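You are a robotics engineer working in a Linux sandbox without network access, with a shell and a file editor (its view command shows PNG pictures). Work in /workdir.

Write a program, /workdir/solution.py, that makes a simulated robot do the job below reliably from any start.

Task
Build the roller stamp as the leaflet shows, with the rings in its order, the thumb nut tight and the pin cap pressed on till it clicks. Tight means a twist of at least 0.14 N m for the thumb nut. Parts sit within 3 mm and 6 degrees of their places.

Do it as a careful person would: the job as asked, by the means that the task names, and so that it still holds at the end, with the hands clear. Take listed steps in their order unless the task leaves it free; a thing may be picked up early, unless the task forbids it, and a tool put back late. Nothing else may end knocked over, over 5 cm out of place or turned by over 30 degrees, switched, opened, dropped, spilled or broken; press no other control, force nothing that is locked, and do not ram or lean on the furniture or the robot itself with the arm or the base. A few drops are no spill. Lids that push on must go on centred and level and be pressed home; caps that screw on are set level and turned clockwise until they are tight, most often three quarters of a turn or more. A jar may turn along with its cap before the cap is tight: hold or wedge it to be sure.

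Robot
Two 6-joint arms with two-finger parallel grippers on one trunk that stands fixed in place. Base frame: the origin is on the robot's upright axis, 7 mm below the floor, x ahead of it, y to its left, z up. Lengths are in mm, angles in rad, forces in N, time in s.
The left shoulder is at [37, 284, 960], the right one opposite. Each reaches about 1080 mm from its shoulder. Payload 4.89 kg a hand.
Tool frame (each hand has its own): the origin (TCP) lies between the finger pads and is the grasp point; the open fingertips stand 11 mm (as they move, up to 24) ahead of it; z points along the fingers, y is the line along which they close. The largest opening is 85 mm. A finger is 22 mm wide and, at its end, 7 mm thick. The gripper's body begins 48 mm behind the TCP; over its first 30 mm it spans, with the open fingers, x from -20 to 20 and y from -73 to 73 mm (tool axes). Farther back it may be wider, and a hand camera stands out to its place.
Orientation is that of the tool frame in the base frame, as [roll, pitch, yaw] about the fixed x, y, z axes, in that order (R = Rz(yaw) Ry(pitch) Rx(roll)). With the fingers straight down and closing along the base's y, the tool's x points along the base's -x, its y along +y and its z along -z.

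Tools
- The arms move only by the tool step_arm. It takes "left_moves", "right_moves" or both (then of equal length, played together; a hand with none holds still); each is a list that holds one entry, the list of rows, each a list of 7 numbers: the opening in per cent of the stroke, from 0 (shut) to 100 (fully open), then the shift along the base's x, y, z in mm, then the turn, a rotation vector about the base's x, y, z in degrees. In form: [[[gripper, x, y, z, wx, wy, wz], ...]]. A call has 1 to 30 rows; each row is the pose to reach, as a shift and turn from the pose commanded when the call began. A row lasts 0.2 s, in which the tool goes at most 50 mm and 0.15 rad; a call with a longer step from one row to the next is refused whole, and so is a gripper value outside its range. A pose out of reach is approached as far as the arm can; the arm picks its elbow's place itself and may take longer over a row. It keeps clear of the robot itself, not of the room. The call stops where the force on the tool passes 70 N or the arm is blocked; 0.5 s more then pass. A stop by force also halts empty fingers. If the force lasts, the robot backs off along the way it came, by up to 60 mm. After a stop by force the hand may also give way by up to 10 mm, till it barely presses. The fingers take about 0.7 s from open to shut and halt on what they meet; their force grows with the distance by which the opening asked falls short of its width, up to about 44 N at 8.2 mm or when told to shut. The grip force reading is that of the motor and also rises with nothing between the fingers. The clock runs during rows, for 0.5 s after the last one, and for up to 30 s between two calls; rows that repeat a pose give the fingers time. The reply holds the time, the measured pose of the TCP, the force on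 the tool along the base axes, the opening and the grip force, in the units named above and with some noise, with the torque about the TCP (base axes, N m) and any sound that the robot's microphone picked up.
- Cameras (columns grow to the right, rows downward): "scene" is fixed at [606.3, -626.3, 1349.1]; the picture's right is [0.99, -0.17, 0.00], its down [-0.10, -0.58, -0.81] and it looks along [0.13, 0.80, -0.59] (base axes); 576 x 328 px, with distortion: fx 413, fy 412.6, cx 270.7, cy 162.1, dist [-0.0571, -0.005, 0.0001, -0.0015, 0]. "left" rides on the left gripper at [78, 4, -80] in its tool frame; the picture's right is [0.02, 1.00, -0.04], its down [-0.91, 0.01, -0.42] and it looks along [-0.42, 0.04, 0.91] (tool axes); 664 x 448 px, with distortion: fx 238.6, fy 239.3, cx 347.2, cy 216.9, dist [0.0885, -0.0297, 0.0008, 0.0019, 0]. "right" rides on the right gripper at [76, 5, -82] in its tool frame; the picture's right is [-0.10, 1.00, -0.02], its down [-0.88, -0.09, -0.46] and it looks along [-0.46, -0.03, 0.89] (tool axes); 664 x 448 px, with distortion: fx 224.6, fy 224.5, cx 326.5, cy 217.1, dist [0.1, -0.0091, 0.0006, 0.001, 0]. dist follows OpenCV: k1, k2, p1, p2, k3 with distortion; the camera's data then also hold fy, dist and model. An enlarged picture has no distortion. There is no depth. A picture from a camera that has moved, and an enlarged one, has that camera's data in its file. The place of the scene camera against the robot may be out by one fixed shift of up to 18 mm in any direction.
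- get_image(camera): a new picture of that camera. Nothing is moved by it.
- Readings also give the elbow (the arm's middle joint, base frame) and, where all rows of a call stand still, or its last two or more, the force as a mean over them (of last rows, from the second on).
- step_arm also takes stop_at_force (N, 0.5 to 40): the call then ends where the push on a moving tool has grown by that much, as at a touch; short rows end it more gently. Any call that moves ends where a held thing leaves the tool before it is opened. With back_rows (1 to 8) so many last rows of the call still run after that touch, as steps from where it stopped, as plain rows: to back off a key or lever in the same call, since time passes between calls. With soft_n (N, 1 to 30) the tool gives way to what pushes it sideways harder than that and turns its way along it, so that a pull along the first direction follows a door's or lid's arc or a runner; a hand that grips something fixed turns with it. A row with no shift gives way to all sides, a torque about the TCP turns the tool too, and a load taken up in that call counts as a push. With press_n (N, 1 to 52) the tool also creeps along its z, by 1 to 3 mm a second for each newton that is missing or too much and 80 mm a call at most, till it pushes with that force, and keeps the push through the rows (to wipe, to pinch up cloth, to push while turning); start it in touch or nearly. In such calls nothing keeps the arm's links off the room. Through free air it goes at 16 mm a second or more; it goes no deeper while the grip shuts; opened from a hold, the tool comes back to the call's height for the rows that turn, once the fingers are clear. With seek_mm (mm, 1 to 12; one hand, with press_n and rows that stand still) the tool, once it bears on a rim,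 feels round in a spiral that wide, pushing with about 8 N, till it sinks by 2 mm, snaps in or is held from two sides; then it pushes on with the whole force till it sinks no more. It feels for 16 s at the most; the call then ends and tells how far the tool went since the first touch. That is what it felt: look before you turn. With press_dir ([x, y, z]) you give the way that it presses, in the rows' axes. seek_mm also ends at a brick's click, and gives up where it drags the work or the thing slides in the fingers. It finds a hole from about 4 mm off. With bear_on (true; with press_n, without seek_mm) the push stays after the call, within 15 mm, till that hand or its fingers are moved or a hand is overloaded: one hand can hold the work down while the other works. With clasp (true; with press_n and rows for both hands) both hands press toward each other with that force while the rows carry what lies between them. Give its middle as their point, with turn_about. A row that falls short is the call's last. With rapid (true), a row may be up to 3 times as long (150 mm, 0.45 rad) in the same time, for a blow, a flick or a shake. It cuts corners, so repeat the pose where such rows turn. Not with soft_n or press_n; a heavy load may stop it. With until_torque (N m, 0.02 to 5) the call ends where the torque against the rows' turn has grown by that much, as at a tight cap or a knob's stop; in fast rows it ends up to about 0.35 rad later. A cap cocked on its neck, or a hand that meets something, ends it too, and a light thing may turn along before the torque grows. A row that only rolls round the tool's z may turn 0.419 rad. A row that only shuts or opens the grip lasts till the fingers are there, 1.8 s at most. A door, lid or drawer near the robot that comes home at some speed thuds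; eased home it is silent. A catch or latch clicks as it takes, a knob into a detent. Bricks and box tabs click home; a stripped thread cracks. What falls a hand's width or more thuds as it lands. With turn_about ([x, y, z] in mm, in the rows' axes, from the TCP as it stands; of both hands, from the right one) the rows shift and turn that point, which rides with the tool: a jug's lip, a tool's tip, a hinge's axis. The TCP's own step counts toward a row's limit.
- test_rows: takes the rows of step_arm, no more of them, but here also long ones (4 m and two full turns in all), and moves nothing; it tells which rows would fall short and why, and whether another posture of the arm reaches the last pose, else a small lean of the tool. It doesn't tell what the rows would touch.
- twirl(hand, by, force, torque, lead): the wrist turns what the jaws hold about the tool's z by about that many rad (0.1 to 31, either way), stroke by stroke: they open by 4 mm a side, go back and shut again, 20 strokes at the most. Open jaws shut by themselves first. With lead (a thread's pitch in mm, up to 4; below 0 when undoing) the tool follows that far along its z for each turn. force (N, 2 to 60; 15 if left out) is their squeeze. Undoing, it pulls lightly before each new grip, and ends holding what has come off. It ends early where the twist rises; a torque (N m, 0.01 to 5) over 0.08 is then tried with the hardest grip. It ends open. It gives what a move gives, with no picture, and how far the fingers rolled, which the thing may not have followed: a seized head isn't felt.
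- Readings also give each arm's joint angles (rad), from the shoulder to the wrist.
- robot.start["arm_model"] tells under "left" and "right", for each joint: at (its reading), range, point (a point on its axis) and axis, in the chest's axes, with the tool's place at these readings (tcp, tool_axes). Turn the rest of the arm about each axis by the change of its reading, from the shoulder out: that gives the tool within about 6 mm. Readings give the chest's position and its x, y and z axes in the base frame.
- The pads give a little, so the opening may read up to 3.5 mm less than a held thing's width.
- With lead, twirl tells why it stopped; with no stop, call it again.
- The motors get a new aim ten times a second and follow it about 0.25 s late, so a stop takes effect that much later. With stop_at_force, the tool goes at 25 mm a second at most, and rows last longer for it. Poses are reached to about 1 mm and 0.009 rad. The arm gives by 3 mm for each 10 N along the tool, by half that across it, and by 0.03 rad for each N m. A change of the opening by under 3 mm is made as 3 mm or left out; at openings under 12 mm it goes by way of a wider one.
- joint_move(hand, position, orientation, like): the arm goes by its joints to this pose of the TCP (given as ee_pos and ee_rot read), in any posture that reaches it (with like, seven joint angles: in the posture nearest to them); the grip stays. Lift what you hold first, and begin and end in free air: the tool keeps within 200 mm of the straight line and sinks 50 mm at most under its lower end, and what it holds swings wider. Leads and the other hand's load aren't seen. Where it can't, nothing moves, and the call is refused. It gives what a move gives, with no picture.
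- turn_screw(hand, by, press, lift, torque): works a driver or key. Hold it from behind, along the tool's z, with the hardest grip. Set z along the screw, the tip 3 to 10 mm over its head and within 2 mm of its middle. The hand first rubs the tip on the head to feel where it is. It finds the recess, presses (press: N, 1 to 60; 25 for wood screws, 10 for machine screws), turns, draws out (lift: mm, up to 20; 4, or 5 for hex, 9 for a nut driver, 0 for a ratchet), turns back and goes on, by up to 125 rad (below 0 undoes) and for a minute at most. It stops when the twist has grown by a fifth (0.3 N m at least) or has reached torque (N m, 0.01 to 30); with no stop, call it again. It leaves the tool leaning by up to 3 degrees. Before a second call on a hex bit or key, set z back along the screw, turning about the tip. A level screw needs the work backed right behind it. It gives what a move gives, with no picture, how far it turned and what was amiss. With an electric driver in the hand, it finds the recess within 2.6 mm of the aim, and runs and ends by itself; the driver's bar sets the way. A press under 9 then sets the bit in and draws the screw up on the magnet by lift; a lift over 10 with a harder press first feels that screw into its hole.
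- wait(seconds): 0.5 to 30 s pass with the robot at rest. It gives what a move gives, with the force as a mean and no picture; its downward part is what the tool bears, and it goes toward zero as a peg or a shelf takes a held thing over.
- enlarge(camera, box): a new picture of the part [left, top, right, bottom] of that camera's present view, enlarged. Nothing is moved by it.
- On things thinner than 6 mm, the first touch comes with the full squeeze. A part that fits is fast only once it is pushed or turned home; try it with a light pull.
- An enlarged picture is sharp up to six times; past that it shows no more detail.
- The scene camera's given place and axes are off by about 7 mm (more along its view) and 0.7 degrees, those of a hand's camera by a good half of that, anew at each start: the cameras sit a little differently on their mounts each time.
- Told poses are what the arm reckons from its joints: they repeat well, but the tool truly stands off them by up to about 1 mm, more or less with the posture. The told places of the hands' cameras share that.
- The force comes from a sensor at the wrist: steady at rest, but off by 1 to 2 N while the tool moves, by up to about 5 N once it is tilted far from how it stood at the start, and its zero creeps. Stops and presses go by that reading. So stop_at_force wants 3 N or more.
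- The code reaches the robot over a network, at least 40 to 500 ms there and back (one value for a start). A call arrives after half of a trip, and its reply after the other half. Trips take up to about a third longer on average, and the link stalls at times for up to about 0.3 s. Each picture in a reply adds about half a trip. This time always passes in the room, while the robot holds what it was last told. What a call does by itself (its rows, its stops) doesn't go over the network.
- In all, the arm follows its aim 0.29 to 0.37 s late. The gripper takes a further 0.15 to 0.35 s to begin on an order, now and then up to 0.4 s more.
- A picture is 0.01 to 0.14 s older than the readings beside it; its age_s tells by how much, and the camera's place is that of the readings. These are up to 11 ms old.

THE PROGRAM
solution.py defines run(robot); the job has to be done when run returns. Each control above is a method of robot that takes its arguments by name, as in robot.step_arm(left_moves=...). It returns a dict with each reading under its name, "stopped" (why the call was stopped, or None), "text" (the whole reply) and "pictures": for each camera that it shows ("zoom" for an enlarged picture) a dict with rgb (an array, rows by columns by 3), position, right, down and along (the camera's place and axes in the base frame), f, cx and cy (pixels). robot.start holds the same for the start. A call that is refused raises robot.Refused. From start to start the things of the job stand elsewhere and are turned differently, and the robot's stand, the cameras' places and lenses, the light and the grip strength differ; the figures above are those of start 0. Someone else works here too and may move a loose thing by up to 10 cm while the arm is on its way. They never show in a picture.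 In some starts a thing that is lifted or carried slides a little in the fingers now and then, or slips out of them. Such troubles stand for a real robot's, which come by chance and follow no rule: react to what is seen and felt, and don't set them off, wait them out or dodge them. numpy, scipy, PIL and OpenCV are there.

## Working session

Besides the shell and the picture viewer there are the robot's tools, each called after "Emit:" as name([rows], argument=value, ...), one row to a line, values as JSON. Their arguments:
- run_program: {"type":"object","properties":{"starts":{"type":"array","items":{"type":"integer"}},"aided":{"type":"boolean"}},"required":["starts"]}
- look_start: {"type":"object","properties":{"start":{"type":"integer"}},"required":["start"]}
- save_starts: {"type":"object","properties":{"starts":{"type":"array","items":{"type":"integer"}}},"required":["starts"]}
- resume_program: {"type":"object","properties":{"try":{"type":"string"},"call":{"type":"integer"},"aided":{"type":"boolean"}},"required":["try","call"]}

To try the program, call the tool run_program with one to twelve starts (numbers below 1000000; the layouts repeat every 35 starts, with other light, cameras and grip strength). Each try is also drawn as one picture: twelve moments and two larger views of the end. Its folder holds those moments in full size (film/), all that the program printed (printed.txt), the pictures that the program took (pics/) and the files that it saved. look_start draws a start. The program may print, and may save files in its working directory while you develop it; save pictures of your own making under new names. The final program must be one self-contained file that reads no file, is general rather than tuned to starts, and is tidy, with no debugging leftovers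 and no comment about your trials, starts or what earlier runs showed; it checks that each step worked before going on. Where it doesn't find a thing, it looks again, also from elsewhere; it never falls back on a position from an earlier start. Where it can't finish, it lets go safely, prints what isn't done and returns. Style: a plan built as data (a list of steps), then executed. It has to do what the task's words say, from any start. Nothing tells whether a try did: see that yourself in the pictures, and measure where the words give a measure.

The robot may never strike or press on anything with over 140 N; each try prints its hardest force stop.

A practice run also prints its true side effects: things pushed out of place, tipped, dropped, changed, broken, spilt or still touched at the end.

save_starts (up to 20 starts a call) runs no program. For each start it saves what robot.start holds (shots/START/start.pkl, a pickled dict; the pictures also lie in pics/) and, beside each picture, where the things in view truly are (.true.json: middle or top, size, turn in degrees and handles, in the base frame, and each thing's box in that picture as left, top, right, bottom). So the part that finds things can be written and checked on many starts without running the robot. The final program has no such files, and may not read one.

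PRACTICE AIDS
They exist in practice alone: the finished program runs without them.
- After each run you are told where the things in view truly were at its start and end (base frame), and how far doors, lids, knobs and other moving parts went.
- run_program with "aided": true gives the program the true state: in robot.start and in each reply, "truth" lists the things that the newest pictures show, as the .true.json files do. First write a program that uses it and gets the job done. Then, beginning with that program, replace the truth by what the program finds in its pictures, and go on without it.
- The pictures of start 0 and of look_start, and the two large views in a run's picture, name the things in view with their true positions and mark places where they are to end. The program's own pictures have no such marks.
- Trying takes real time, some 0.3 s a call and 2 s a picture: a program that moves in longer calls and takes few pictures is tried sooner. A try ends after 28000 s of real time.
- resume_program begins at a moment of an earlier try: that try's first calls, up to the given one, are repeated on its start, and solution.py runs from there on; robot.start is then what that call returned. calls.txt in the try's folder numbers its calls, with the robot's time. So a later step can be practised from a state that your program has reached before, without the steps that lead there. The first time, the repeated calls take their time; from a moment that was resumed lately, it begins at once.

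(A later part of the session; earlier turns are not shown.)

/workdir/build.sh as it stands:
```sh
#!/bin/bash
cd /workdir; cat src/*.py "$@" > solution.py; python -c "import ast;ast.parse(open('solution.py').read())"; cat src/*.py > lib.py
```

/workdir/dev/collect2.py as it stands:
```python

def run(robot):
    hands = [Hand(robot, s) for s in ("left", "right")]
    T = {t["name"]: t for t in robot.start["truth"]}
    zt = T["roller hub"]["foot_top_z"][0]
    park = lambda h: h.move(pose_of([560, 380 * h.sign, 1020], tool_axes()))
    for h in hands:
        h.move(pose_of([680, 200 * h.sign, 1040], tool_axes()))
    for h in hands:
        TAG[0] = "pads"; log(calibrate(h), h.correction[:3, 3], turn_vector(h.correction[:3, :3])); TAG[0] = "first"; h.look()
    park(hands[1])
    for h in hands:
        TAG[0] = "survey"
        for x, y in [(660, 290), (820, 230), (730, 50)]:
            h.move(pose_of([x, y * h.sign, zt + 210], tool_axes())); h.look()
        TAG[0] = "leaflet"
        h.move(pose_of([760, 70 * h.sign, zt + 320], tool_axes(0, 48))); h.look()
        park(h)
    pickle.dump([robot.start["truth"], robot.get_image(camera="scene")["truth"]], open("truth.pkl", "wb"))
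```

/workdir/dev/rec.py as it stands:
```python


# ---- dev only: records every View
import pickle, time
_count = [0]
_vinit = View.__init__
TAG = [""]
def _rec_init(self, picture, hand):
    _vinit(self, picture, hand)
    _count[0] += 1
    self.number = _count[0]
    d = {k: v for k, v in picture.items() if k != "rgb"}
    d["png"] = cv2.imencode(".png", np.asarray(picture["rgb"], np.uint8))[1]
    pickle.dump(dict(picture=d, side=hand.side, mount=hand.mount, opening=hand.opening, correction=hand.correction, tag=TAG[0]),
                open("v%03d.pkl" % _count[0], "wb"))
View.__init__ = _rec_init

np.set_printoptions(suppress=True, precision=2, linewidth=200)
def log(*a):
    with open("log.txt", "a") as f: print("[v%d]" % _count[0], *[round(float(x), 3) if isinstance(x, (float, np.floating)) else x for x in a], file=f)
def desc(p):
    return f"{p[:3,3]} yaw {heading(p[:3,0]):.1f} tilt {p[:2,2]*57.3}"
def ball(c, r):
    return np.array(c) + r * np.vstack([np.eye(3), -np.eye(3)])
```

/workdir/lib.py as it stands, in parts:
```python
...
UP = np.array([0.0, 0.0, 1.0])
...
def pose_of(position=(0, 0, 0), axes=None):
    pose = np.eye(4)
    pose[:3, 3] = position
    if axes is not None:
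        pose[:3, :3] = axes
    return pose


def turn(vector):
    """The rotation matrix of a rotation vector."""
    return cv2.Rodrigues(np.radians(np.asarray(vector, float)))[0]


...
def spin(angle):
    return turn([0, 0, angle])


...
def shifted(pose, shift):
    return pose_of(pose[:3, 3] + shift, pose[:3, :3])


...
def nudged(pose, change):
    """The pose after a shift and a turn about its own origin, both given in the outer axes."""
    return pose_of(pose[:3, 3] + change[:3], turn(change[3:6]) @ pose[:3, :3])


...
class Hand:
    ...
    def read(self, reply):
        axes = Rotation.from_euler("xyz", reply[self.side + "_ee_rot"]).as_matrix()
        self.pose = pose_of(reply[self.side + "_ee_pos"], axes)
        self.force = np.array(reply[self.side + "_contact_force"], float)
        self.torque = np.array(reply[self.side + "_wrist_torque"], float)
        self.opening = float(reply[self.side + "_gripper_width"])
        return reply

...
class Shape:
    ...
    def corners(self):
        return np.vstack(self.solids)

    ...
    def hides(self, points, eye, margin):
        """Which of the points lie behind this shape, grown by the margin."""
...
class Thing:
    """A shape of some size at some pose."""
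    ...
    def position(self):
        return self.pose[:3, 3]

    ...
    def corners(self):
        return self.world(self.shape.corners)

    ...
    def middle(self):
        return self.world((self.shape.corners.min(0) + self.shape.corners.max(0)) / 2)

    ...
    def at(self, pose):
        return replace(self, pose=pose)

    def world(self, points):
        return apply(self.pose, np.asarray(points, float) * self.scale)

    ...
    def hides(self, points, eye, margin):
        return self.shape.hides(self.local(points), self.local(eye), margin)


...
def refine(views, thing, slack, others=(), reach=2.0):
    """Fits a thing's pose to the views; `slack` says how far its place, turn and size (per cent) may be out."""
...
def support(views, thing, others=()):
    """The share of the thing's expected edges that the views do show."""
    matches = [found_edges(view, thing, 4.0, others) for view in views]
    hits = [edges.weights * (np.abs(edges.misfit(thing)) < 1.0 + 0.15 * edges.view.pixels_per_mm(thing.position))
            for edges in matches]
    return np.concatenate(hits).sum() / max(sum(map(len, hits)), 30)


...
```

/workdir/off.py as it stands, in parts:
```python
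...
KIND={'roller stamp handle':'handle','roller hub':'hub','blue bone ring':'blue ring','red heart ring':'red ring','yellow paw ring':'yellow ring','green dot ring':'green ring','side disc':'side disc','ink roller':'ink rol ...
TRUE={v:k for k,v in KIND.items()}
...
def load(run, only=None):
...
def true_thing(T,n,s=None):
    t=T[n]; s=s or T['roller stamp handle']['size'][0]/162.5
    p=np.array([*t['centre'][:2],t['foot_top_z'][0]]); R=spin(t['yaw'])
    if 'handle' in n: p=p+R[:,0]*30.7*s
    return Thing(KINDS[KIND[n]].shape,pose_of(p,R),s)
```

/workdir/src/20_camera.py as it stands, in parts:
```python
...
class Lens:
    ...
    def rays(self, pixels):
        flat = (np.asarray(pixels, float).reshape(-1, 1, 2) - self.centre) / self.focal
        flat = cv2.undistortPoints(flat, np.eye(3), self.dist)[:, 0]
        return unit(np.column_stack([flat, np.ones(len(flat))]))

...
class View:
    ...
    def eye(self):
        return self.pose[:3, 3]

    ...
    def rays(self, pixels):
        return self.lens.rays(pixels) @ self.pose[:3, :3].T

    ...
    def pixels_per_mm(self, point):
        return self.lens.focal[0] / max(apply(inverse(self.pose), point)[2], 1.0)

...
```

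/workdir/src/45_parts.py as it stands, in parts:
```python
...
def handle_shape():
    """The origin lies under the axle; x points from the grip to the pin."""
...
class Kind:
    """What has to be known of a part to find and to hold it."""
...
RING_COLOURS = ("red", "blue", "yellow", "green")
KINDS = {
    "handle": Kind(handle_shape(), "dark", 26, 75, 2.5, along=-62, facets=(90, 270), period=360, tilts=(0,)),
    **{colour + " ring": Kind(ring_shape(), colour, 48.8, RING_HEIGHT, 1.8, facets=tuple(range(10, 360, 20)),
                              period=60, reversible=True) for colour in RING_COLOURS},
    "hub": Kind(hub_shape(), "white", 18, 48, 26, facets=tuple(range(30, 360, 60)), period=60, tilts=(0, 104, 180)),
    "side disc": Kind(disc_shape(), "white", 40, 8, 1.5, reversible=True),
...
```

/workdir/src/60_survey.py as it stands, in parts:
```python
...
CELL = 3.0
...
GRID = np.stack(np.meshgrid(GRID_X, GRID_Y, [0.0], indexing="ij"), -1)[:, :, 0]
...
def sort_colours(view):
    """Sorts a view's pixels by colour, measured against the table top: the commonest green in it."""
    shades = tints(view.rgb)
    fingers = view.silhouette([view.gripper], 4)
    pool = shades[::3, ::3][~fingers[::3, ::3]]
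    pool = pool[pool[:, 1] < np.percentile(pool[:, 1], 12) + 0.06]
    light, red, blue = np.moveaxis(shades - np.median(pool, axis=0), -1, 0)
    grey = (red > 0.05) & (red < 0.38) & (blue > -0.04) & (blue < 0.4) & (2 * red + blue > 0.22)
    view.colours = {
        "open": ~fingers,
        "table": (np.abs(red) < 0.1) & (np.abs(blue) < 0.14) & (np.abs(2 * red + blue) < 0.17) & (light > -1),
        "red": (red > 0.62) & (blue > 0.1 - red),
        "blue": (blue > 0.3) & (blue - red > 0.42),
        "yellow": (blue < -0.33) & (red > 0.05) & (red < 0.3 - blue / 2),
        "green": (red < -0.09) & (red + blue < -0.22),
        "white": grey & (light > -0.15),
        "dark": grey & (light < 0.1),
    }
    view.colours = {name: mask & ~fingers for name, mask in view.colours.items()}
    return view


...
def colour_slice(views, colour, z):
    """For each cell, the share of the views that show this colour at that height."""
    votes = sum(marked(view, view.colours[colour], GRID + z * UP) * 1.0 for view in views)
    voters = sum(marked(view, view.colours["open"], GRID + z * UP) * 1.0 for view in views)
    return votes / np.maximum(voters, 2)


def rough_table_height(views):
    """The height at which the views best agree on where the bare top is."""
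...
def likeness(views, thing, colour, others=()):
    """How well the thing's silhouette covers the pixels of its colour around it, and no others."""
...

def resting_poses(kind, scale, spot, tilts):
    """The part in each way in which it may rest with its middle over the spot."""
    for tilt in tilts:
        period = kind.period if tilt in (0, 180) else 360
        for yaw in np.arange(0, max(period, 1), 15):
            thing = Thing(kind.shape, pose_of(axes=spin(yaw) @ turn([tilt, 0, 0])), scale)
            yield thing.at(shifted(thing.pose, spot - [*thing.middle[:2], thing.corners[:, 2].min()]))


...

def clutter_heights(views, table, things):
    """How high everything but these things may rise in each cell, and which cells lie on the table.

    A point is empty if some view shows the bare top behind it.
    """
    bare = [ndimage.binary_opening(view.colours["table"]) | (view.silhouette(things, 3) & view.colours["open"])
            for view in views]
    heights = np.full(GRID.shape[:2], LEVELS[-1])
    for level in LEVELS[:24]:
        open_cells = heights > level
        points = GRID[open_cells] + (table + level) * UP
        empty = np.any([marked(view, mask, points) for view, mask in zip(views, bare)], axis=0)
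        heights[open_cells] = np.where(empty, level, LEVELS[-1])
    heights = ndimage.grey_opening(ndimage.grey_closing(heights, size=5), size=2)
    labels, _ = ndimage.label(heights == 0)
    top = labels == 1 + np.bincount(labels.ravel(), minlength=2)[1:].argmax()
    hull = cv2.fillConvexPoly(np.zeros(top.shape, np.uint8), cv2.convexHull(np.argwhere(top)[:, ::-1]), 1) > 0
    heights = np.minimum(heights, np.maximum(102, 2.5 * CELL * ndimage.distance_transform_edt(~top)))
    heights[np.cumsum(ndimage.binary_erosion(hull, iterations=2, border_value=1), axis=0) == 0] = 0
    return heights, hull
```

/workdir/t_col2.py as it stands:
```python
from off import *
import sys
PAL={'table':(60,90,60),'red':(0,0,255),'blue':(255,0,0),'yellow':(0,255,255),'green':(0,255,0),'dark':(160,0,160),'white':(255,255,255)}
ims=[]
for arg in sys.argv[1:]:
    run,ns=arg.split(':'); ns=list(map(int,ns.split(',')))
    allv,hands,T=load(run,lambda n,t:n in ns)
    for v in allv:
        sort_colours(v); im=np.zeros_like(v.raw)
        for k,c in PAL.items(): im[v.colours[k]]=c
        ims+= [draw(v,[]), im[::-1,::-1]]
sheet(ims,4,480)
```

View /workdir/m2.png

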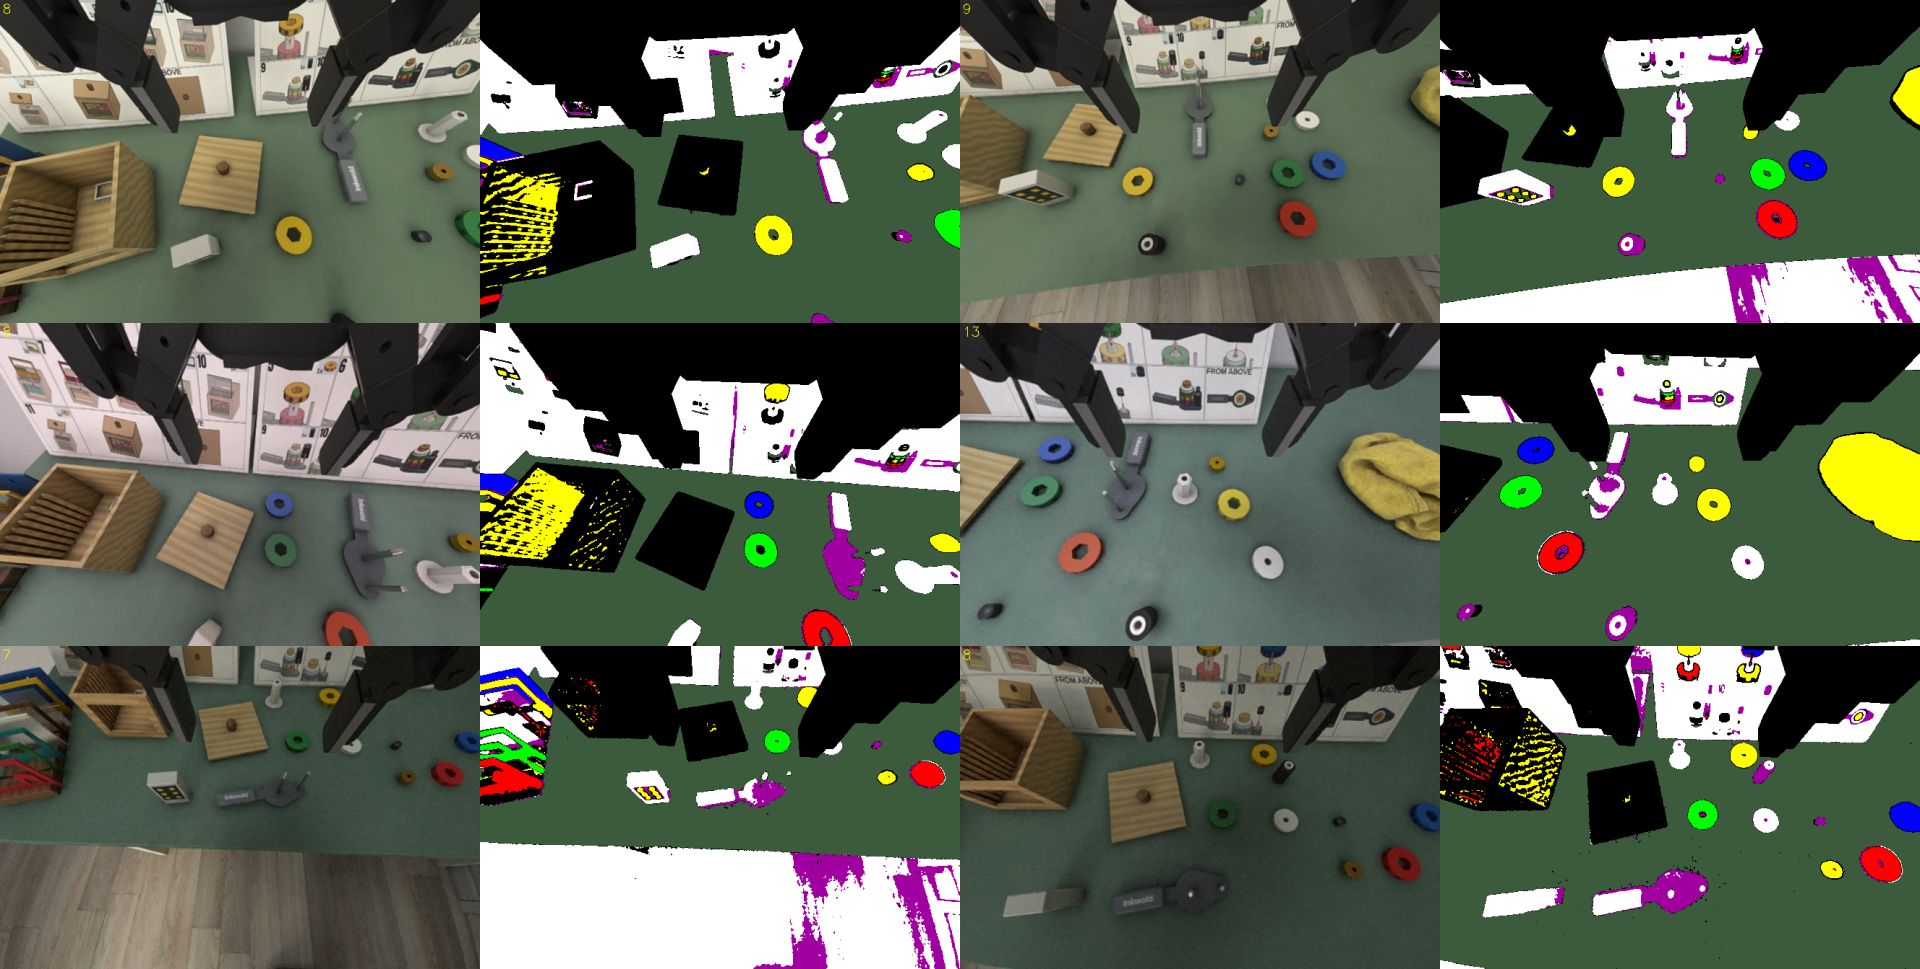

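```bash
cd /workdir && python - <<'EOF'
import re
p='src/60_survey.py'; s=open(p).read()
a=s.index('def resting_poses'); b=s.index('def clutter_heights')
new='''def resting_poses(kind, scale, tilts):
    """The part in each way in which it may rest with its middle over the origin."""
    for tilt in tilts:
        period = kind.period if tilt in (0, 180) else 360
        for yaw in np.arange(0, max(period, 1), 10):
            thing = Thing(kind.shape, pose_of(axes=spin(yaw) @ turn([tilt, 0, 0])), scale)
            yield thing.at(shifted(thing.pose, -np.array([*thing.middle[:2], thing.corners[:, 2].min()])))


def footprint(thing, half=36):
    """The cells around the origin that the thing covers, seen from above."""
    mask = np.zeros((2 * half + 1,) * 2, np.uint8)
    for solid in thing.shape.solids:
        cells = np.round(8 * (thing.world(solid)[:, 1::-1] / CELL + half)).astype(np.int32)
        cv2.fillConvexPoly(mask, cv2.convexHull(cells), 1, shift=3)
    return mask > 0


def likely_places(views, kind, table, scale, tilts, count=4):
    """The part where a patch of its colour and outline lies amid bare table."""
    coloured, bare = colour_slice(views, kind.colour, table + 6), colour_slice(views, "table", table)
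    things, matches = list(resting_poses(kind, scale, tilts)), []
    for inside in map(footprint, things):
        around = ndimage.binary_dilation(inside, iterations=3) & ~inside
        matches.append(cv2.filter2D(coloured, -1, inside / inside.sum() - around / around.sum())
                       * (cv2.filter2D(bare, -1, around / around.sum()) > 0.3))
    match, which = np.max(matches, axis=0), np.argmax(matches, axis=0)
    peaks = map(tuple, np.argwhere((match == ndimage.maximum_filter(match, 9)) & (match > 0.2)))
    return [things[which[peak]].at(shifted(things[which[peak]].pose, GRID[peak] + table * UP))
            for peak in sorted(peaks, key=lambda peak: -match[peak])[:count]]


def neighbours(things, spot, radius=200.0):
    return [thing for thing in things if np.linalg.norm(thing.position - spot) < radius]


def sightings(views, kind, table, scale, others=(), tilts=(0,), slack=(5, 5, 1, 0, 0, 10)):
    """Scored matches for a part in the survey's views."""
    scored = []
    for thing in likely_places(views, kind, table, scale, tilts):
        near = neighbours(others, thing.position, 140)
        if likeness(views, thing, kind.colour, near) > 0.25:
            thing = refine(views, thing, slack, near, reach=7.0)
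            scored.append((likeness(views, thing, kind.colour, near) * support(views, thing, near), thing))
    return sorted(scored, key=lambda entry: -entry[0])


def overlap(one, other):
    """Whether the middle of either thing lies over or under the other."""
    return any(a.hides((b.middle - 200 * UP)[None], b.middle + 200 * UP, 2.0)[0] for a, b in ((one, other), (other, one)))


def find_parts(views, names, table, scale, others=(), fallen=False):
    """The parts that the views show; where two fit one spot, the better match takes it."""
    scored = [(score, name, thing) for name in names for score, thing in
              sightings(views, KINDS[name], table, scale, others, KINDS[name].tilts if fallen else (0,))]
    found = {}
    for score, name, thing in sorted(scored, key=lambda entry: -entry[0]):
        if score > 0.25 and name not in found and not any(overlap(thing, other) for other in (*others, *found.values())):
            found[name] = thing
    return found


'''
s=s[:a]+new+s[b:]
s=s.replace('''        "dark": grey & (light < 0.1),''','''        "grey": grey & (light < 0.45),
        "dark": grey & (light < 0.1),''')
open(p,'w').write(s)
p='src/45_parts.py'; s=open(p).read()
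s=s.replace('Kind(handle_shape(), "dark"','Kind(handle_shape(), "grey"'); open(p,'w').write(s)
EOF
./build.sh dev/rec.py dev/collect2.py
cat > t_surv.py <<'EOF'
from off import *
import sys,time
C={('2','left'):[1.67,2.42,9.95,0.17,0.07,-0.17],('2','right'):[-2.42,-2.98,2.43,-0.1,-0.01,-0.11],('24','left'):[4.61,-3.92,-4.,-0.32,-0.15,-0.04],('24','right'):[0.38,0.65,-9.29,-0.27,0.04,0.16]}
ims=[]
for run in sys.argv[1:]:
    allv,hands,T=load(run,lambda n,t:t in('survey','first')); t0=time.time()
    if '006' in run:
        for s,h in hands.items(): h.correction=nudged(np.eye(4),C[run.split('start')[1],s])
    for v in allv: sort_colours(v)
    views=[v for v in allv if v.tag=='survey']; first=[v for v in allv if v.tag=='first'] or views[2::3]
    zt=T[0]['roller hub']['foot_top_z'][0]; st=T[0]['roller stamp handle']['size'][0]/162.5
    z=rough_table_height(first)
    R=[sightings(views,KINDS[c+' ring'],z,1.0,slack=(5,5,15,0,0,10,10))[0] for c in RING_COLOURS]
    z=np.median([t.position[2] for s,t in R if t]); sc=np.median([t.scale for s,t in R if t]); out=[]
    print(run,'z',round(z-zt,1),'scale',round(sc/st,3),round(time.time()-t0,1))
    for n,k in KINDS.items():
        S=sightings(views,k,z,sc); tt=true_thing(T[0],TRUE[n])
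        e=[np.linalg.norm((t.position-tt.position)[:2]) for s,t in S]
        def who(t): return min(KIND,key=lambda m:np.linalg.norm(true_thing(T[0],m).middle[:2]-t.middle[:2])) if any(overlap(t,true_thing(T[0],m)) for m in KIND) else '?'
        out.append(f"{n.split()[0]} "+' '.join(f"{s:.2f}"+(f"e{ee:.1f}" if ee<5 else '@'+who(t).split()[-1]) for (s,t),ee in list(zip(S,e))[:2] if s>0.2))
    print('   ',' | '.join(out),round(time.time()-t0,1))
EOF
(python t_surv.py runs/011_start{1,13,17,21} runs/006_start2 > a.txt & python t_surv.py runs/011_start{29,33,5,8} runs/006_start24 > b.txt; wait; cat a.txt b.txt)
```

```text
runs/011_start1 z 0.7 scale 0.998 3.2
    handle 0.59e0.4 | red 0.87e0.9 | blue 0.85e1.2 | yellow 0.85e0.5 0.23@? | green 0.86e1.3 | hub 0.78e0.7 0.24@disc | side 0.80e1.1 0.55@hub | ink 0.64e0.9 | thumb 0.74e1.1 | pin 0.55e0.9 10.2
runs/011_start13 z 0.3 scale 0.992 2.8
    handle 0.56e0.7 | red 0.87e0.1 | blue 0.82e0.3 | yellow 0.84e0.1 0.23@? | green 0.85e0.4 | hub 0.82e0.8 0.30@disc | side 0.78e0.6 0.56@hub | ink 0.51e0.3 | thumb 0.77e0.4 0.20@? | pin 0.48e0.5 0.24@handle 10.5
runs/011_start17 z 1.1 scale 0.995 3.3
    handle 0.62e0.3 | red 0.85e0.3 | blue 0.83e0.3 | yellow 0.76e1.2 | green 0.88e0.8 | hub 0.77e0.6 0.27@disc | side 0.76e0.8 0.59@hub | ink 0.59e0.4 | thumb 0.75e0.8 | pin 0.48e0.9 0.20@handle 10.6
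runs/011_start21 z 0.6 scale 0.997 2.9
    handle 0.28e4.2 | red 0.90e0.6 | blue 0.91e0.3 | yellow 0.79e0.2 0.26@? | green 0.87e0.8 | hub 0.74e0.8 0.25@disc | side 0.73e0.9 0.49@hub | ink 0.54e0.6 0.24@? | thumb 0.76e0.1 0.21@? | pin 0.49e0.8 10.0
runs/006_start2 z -0.4 scale 0.998 2.9
    handle 0.59e1.6 | red 0.79e0.9 | blue 0.77e1.5 | yellow 0.79e1.5 | green 0.86e0.7 | hub 0.75e1.5 | side 0.77e0.9 0.49@hub | ink 0.62e1.0 | thumb 0.72e1.2 | pin 0.55e0.8 10.4
runs/011_start29 z 1.8 scale 0.991 3.1
    handle 0.59e1.0 | red 0.77e0.5 | blue 0.81e1.8 | yellow 0.77e0.4 0.22@? | green 0.83e1.5 | hub 0.77e0.6 0.25@disc | side 0.70e0.4 0.54@hub | ink 0.62e0.7 | thumb 0.68e1.2 | pin 0.57e0.5 10.3
runs/011_start33 z 0.6 scale 0.996 3.0
    handle 0.57e0.5 0.22e0.7 | red 0.84e1.4 | blue 0.82e1.1 | yellow 0.80e0.4 | green 0.82e1.3 | hub 0.64e1.1 0.28@disc | side 0.71e1.0 0.49@hub | ink 0.52e0.3 | thumb 0.78e0.8 | pin 0.39e0.5 10.9
runs/011_start5 z 0.6 scale 0.998 3.0
    handle 0.59e0.3 | red 0.83e1.0 | blue 0.62e0.3 | yellow 0.59e0.3 | green 0.73e0.1 | hub 0.58e1.7 0.30@disc | side 0.63e0.5 0.45@hub | ink 0.45e0.3 | thumb 0.66e0.5 0.21@? | pin 0.64e1.3 10.2
runs/011_start8 z 0.5 scale 1.0 2.8
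    handle 0.64e1.2 | red 0.83e1.5 | blue 0.80e0.7 | yellow 0.85e1.4 0.25@? | green 0.89e0.5 | hub 0.79e0.9 0.23@disc | side 0.70e0.6 0.57@hub | ink 0.52e1.0 0.21@? | thumb 0.81e1.3 | pin 0.41e0.5 0.21@roller 10.1
runs/006_start24 z 0.6 scale 0.994 3.1
    handle 0.68e0.7 | red 0.83e1.1 | blue 0.82e2.1 | yellow 0.80e1.4 | green 0.83e1.5 | hub 0.73e1.4 0.25@disc | side 0.75e1.8 0.50@hub | ink 0.60e1.4 | thumb 0.79e1.1 | pin 0.56e0.3 0.55e0.3 10.5
```

```bash
cd /workdir
python t_col2.py runs/011_start1:10,14 runs/011_start21:10,14 runs/011_start5:10,14 runs/011_start33:10,14
```

```text
(no output)
```

View /workdir/m2.png

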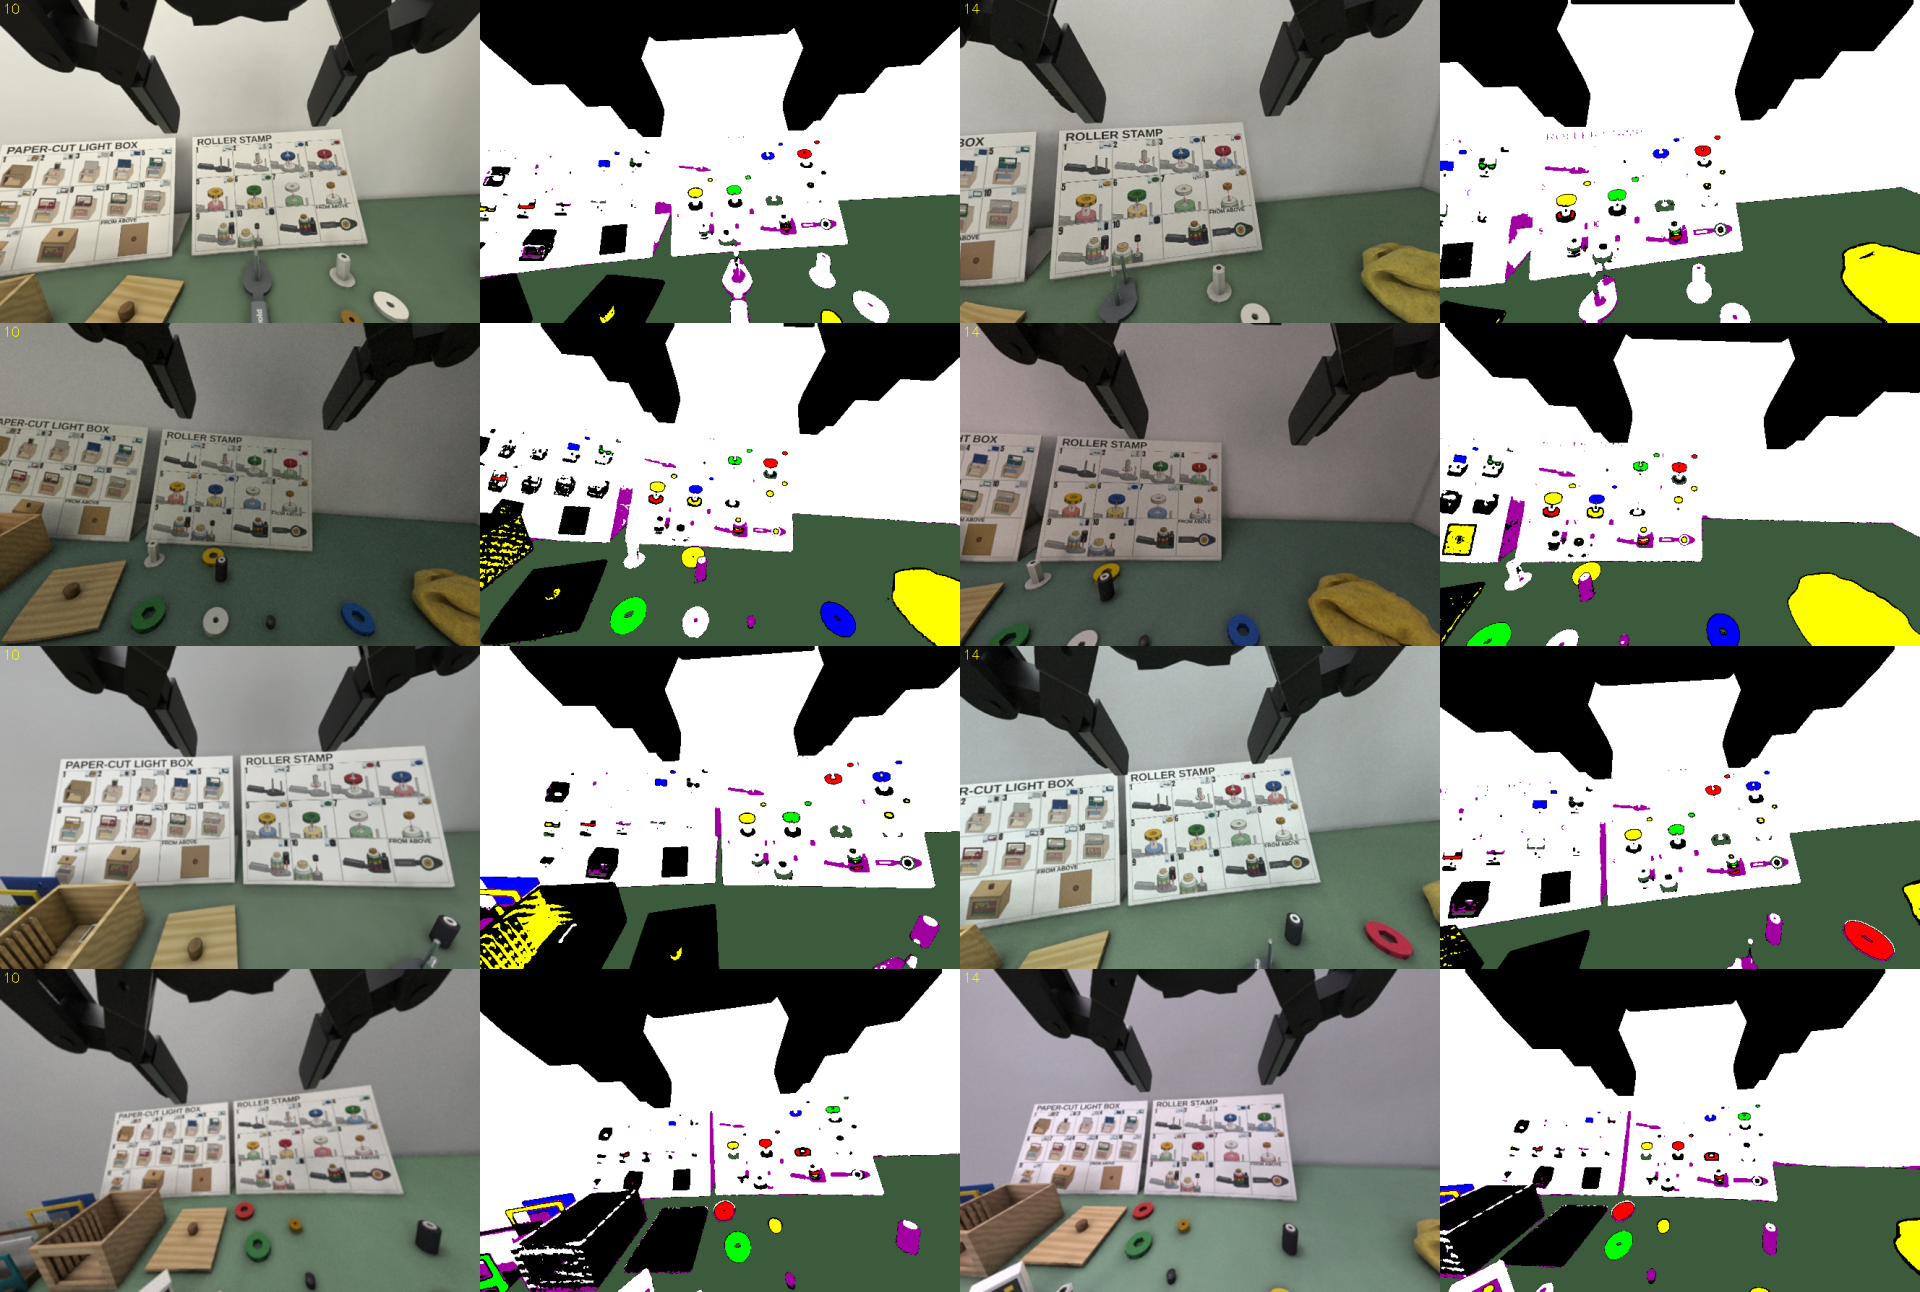

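```bash
cd /workdir && cat > src/65_leaflet.py <<'EOF'


# ------------------------------------------------------------------------- reading the leaflet


def printed_spots(views, colour, table):
    """The place and breadth of each patch of this colour that two views show well above the table."""
    patches = []
    for view in views:
        _, _, stats, middles = cv2.connectedComponentsWithStats(view.colours[colour].astype(np.uint8))
        patches.append([(view.rays(middle)[0], area) for middle, area in zip(middles[1:], stats[1:, 4]) if area > 15])
    spots, eyes = [], np.array([view.eye for view in views])
    for (ray, area), (other_ray, other_area) in itertools.product(*patches):
        depths = np.linalg.lstsq(np.column_stack([ray, -other_ray]), eyes[1] - eyes[0], rcond=None)[0]
        ends = eyes + depths[:, None] * [ray, other_ray]
        point = ends.mean(0)
        breadths = np.sqrt([area, other_area]) / [view.pixels_per_mm(point) for view in views]
        if depths.min() > 100 and np.linalg.norm(ends[0] - ends[1]) < 8 and point[2] > table + 60:
            spots.append((point, breadths.min()))
    return sorted(spots, key=lambda spot: -spot[1])[:6]


def ring_order(views, table):
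    """The rings' colours from the first to the last, or None.

    The leaflet has four panels a row, so the rings' panels, 3 to 6, end its first row and begin its second.
    """
    spots = {colour: printed_spots(views, colour, table) for colour in RING_COLOURS}
    best_breadth, best = 0.0, None
    for order in itertools.permutations(RING_COLOURS):
        for chosen in itertools.product(*(spots[colour] for colour in order)):
            (third, fourth, fifth, sixth), breadths = zip(*chosen)
            across = fourth - third
            pitch = np.linalg.norm(across)
            if min(breadths) <= best_breadth or np.linalg.norm(sixth - fifth - across) > 0.15 * pitch:
                continue
            down = sixth + across - third
            if (across[1] < -0.8 * pitch and down[2] < -0.5 * pitch and np.linalg.norm(down) < 1.3 * pitch
                    and abs(down @ across) < 0.25 * pitch ** 2):
                best_breadth, best = min(breadths), order
    return best
EOF
./build.sh dev/rec.py dev/collect2.py; cat > t_leaf.py <<'EOF'
from off import *
import sys,time
ims=[]
for run in sys.argv[1:]:
    V,hands,T=load(run,lambda n,t:t=='leaflet'); V=[sort_colours(v) for v in V]; t0=time.time()
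    zt=T[0]['roller hub']['foot_top_z'][0]; o=ring_order(V,zt)
    print(run,o,[n.split()[0] for n in T[0] if 'ring' in n],round(time.time()-t0,2))
    for c in o or RING_COLOURS: print('    ',c,[(p.round().astype(int).tolist(),round(float(b))) for p,b in printed_spots(V,c,zt)][:3])
EOF
python t_leaf.py runs/011_*
```

```text
runs/011_start1 ('blue', 'red', 'yellow', 'green') ['blue', 'red', 'yellow', 'green'] 0.01
     blue [([1104, 385, 951], 22), ([1118, -48, 948], 21), ([1112, 352, 975], 8)]
     red [([1122, -146, 948], 25)]
     yellow [([1065, 148, 873], 24)]
     green [([1070, 49, 874], 24), ([1087, 11, 900], 8)]
runs/011_start13 ('red', 'blue', 'yellow', 'green') ['red', 'blue', 'yellow', 'green'] 0.0
     red [([1102, 38, 954], 24)]
     blue [([1052, 444, 959], 22), ([1114, -68, 955], 21)]
     yellow [([1030, 242, 875], 27), ([762, 25, 1003], 3)]
     green [([1044, 137, 875], 25)]
runs/011_start17 ('blue', 'red', 'yellow', 'green') ['blue', 'red', 'yellow', 'green'] 0.01
     blue [([1114, 234, 952], 20), ([1093, -200, 946], 19), ([760, 5, 1028], 5)]
     red [([1086, -301, 946], 27), ([1046, 7, 843], 18), ([1072, 394, 871], 15)]
     yellow [([1064, 6, 873], 25), ([705, 10, 993], 2)]
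     green [([1057, -95, 872], 23)]
runs/011_start21 ('green', 'red', 'yellow', 'blue') ['green', 'red', 'yellow', 'blue'] 0.03
     green [([1114, 62, 947], 20)]
     red [([1120, -36, 948], 26), ([1044, 253, 845], 17), ([1136, -73, 975], 9)]
     yellow [([1058, 254, 875], 26), ([1050, 156, 845], 17), ([1079, -38, 875], 13)]
     blue [([1066, 157, 875], 24), ([1089, 475, 952], 21), ([1103, 448, 975], 8)]
runs/011_start29 ('blue', 'red', 'yellow', 'green') ['blue', 'red', 'yellow', 'green'] 0.01
     blue [([1064, 378, 948], 19), ([1068, -30, 943], 19), ([754, 46, 1021], 5)]
     red [([1067, -133, 944], 25), ([1084, -174, 972], 7)]
     yellow [([1021, 177, 866], 25)]
     green [([1023, 73, 866], 25), ([1039, 33, 893], 8)]
runs/011_start33 ('blue', 'green', 'yellow', 'red') ['blue', 'green', 'yellow', 'red'] 0.01
     blue [([1137, -143, 946], 21), ([995, 534, 802], 19), ([1184, 269, 949], 18)]
     green [([1130, -246, 946], 22)]
     yellow [([1114, 63, 869], 22)]
     red [([1104, -38, 869], 26), ([1126, -145, 817], 13), ([1047, -133, 854], 13)]
runs/011_start5 ('red', 'blue', 'yellow', 'green') ['red', 'blue', 'yellow', 'green'] 0.01
     red [([1053, -180, 949], 25), ([1002, 412, 868], 10), ([1069, -221, 979], 9)]
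     blue [([1054, -286, 951], 25), ([1060, 250, 954], 21), ([1071, -328, 979], 8)]
     yellow [([1007, 31, 870], 26), ([1011, -287, 871], 9), ([759, -36, 995], 3)]
     green [([1008, -75, 871], 26), ([1023, -116, 899], 8)]
runs/011_start8 ('blue', 'red', 'yellow', 'green') ['blue', 'red', 'yellow', 'green'] 0.01
     blue [([1107, 284, 958], 21), ([1084, -158, 954], 19), ([757, 12, 1033], 5)]
     red [([1081, -264, 953], 27), ([1059, 454, 869], 12), ([1096, -307, 982], 9)]
     yellow [([1048, 55, 874], 27), ([1037, -263, 875], 10), ([842, -131, 902], 5)]
     green [([1044, -51, 874], 26), ([1059, -93, 902], 8)]
```

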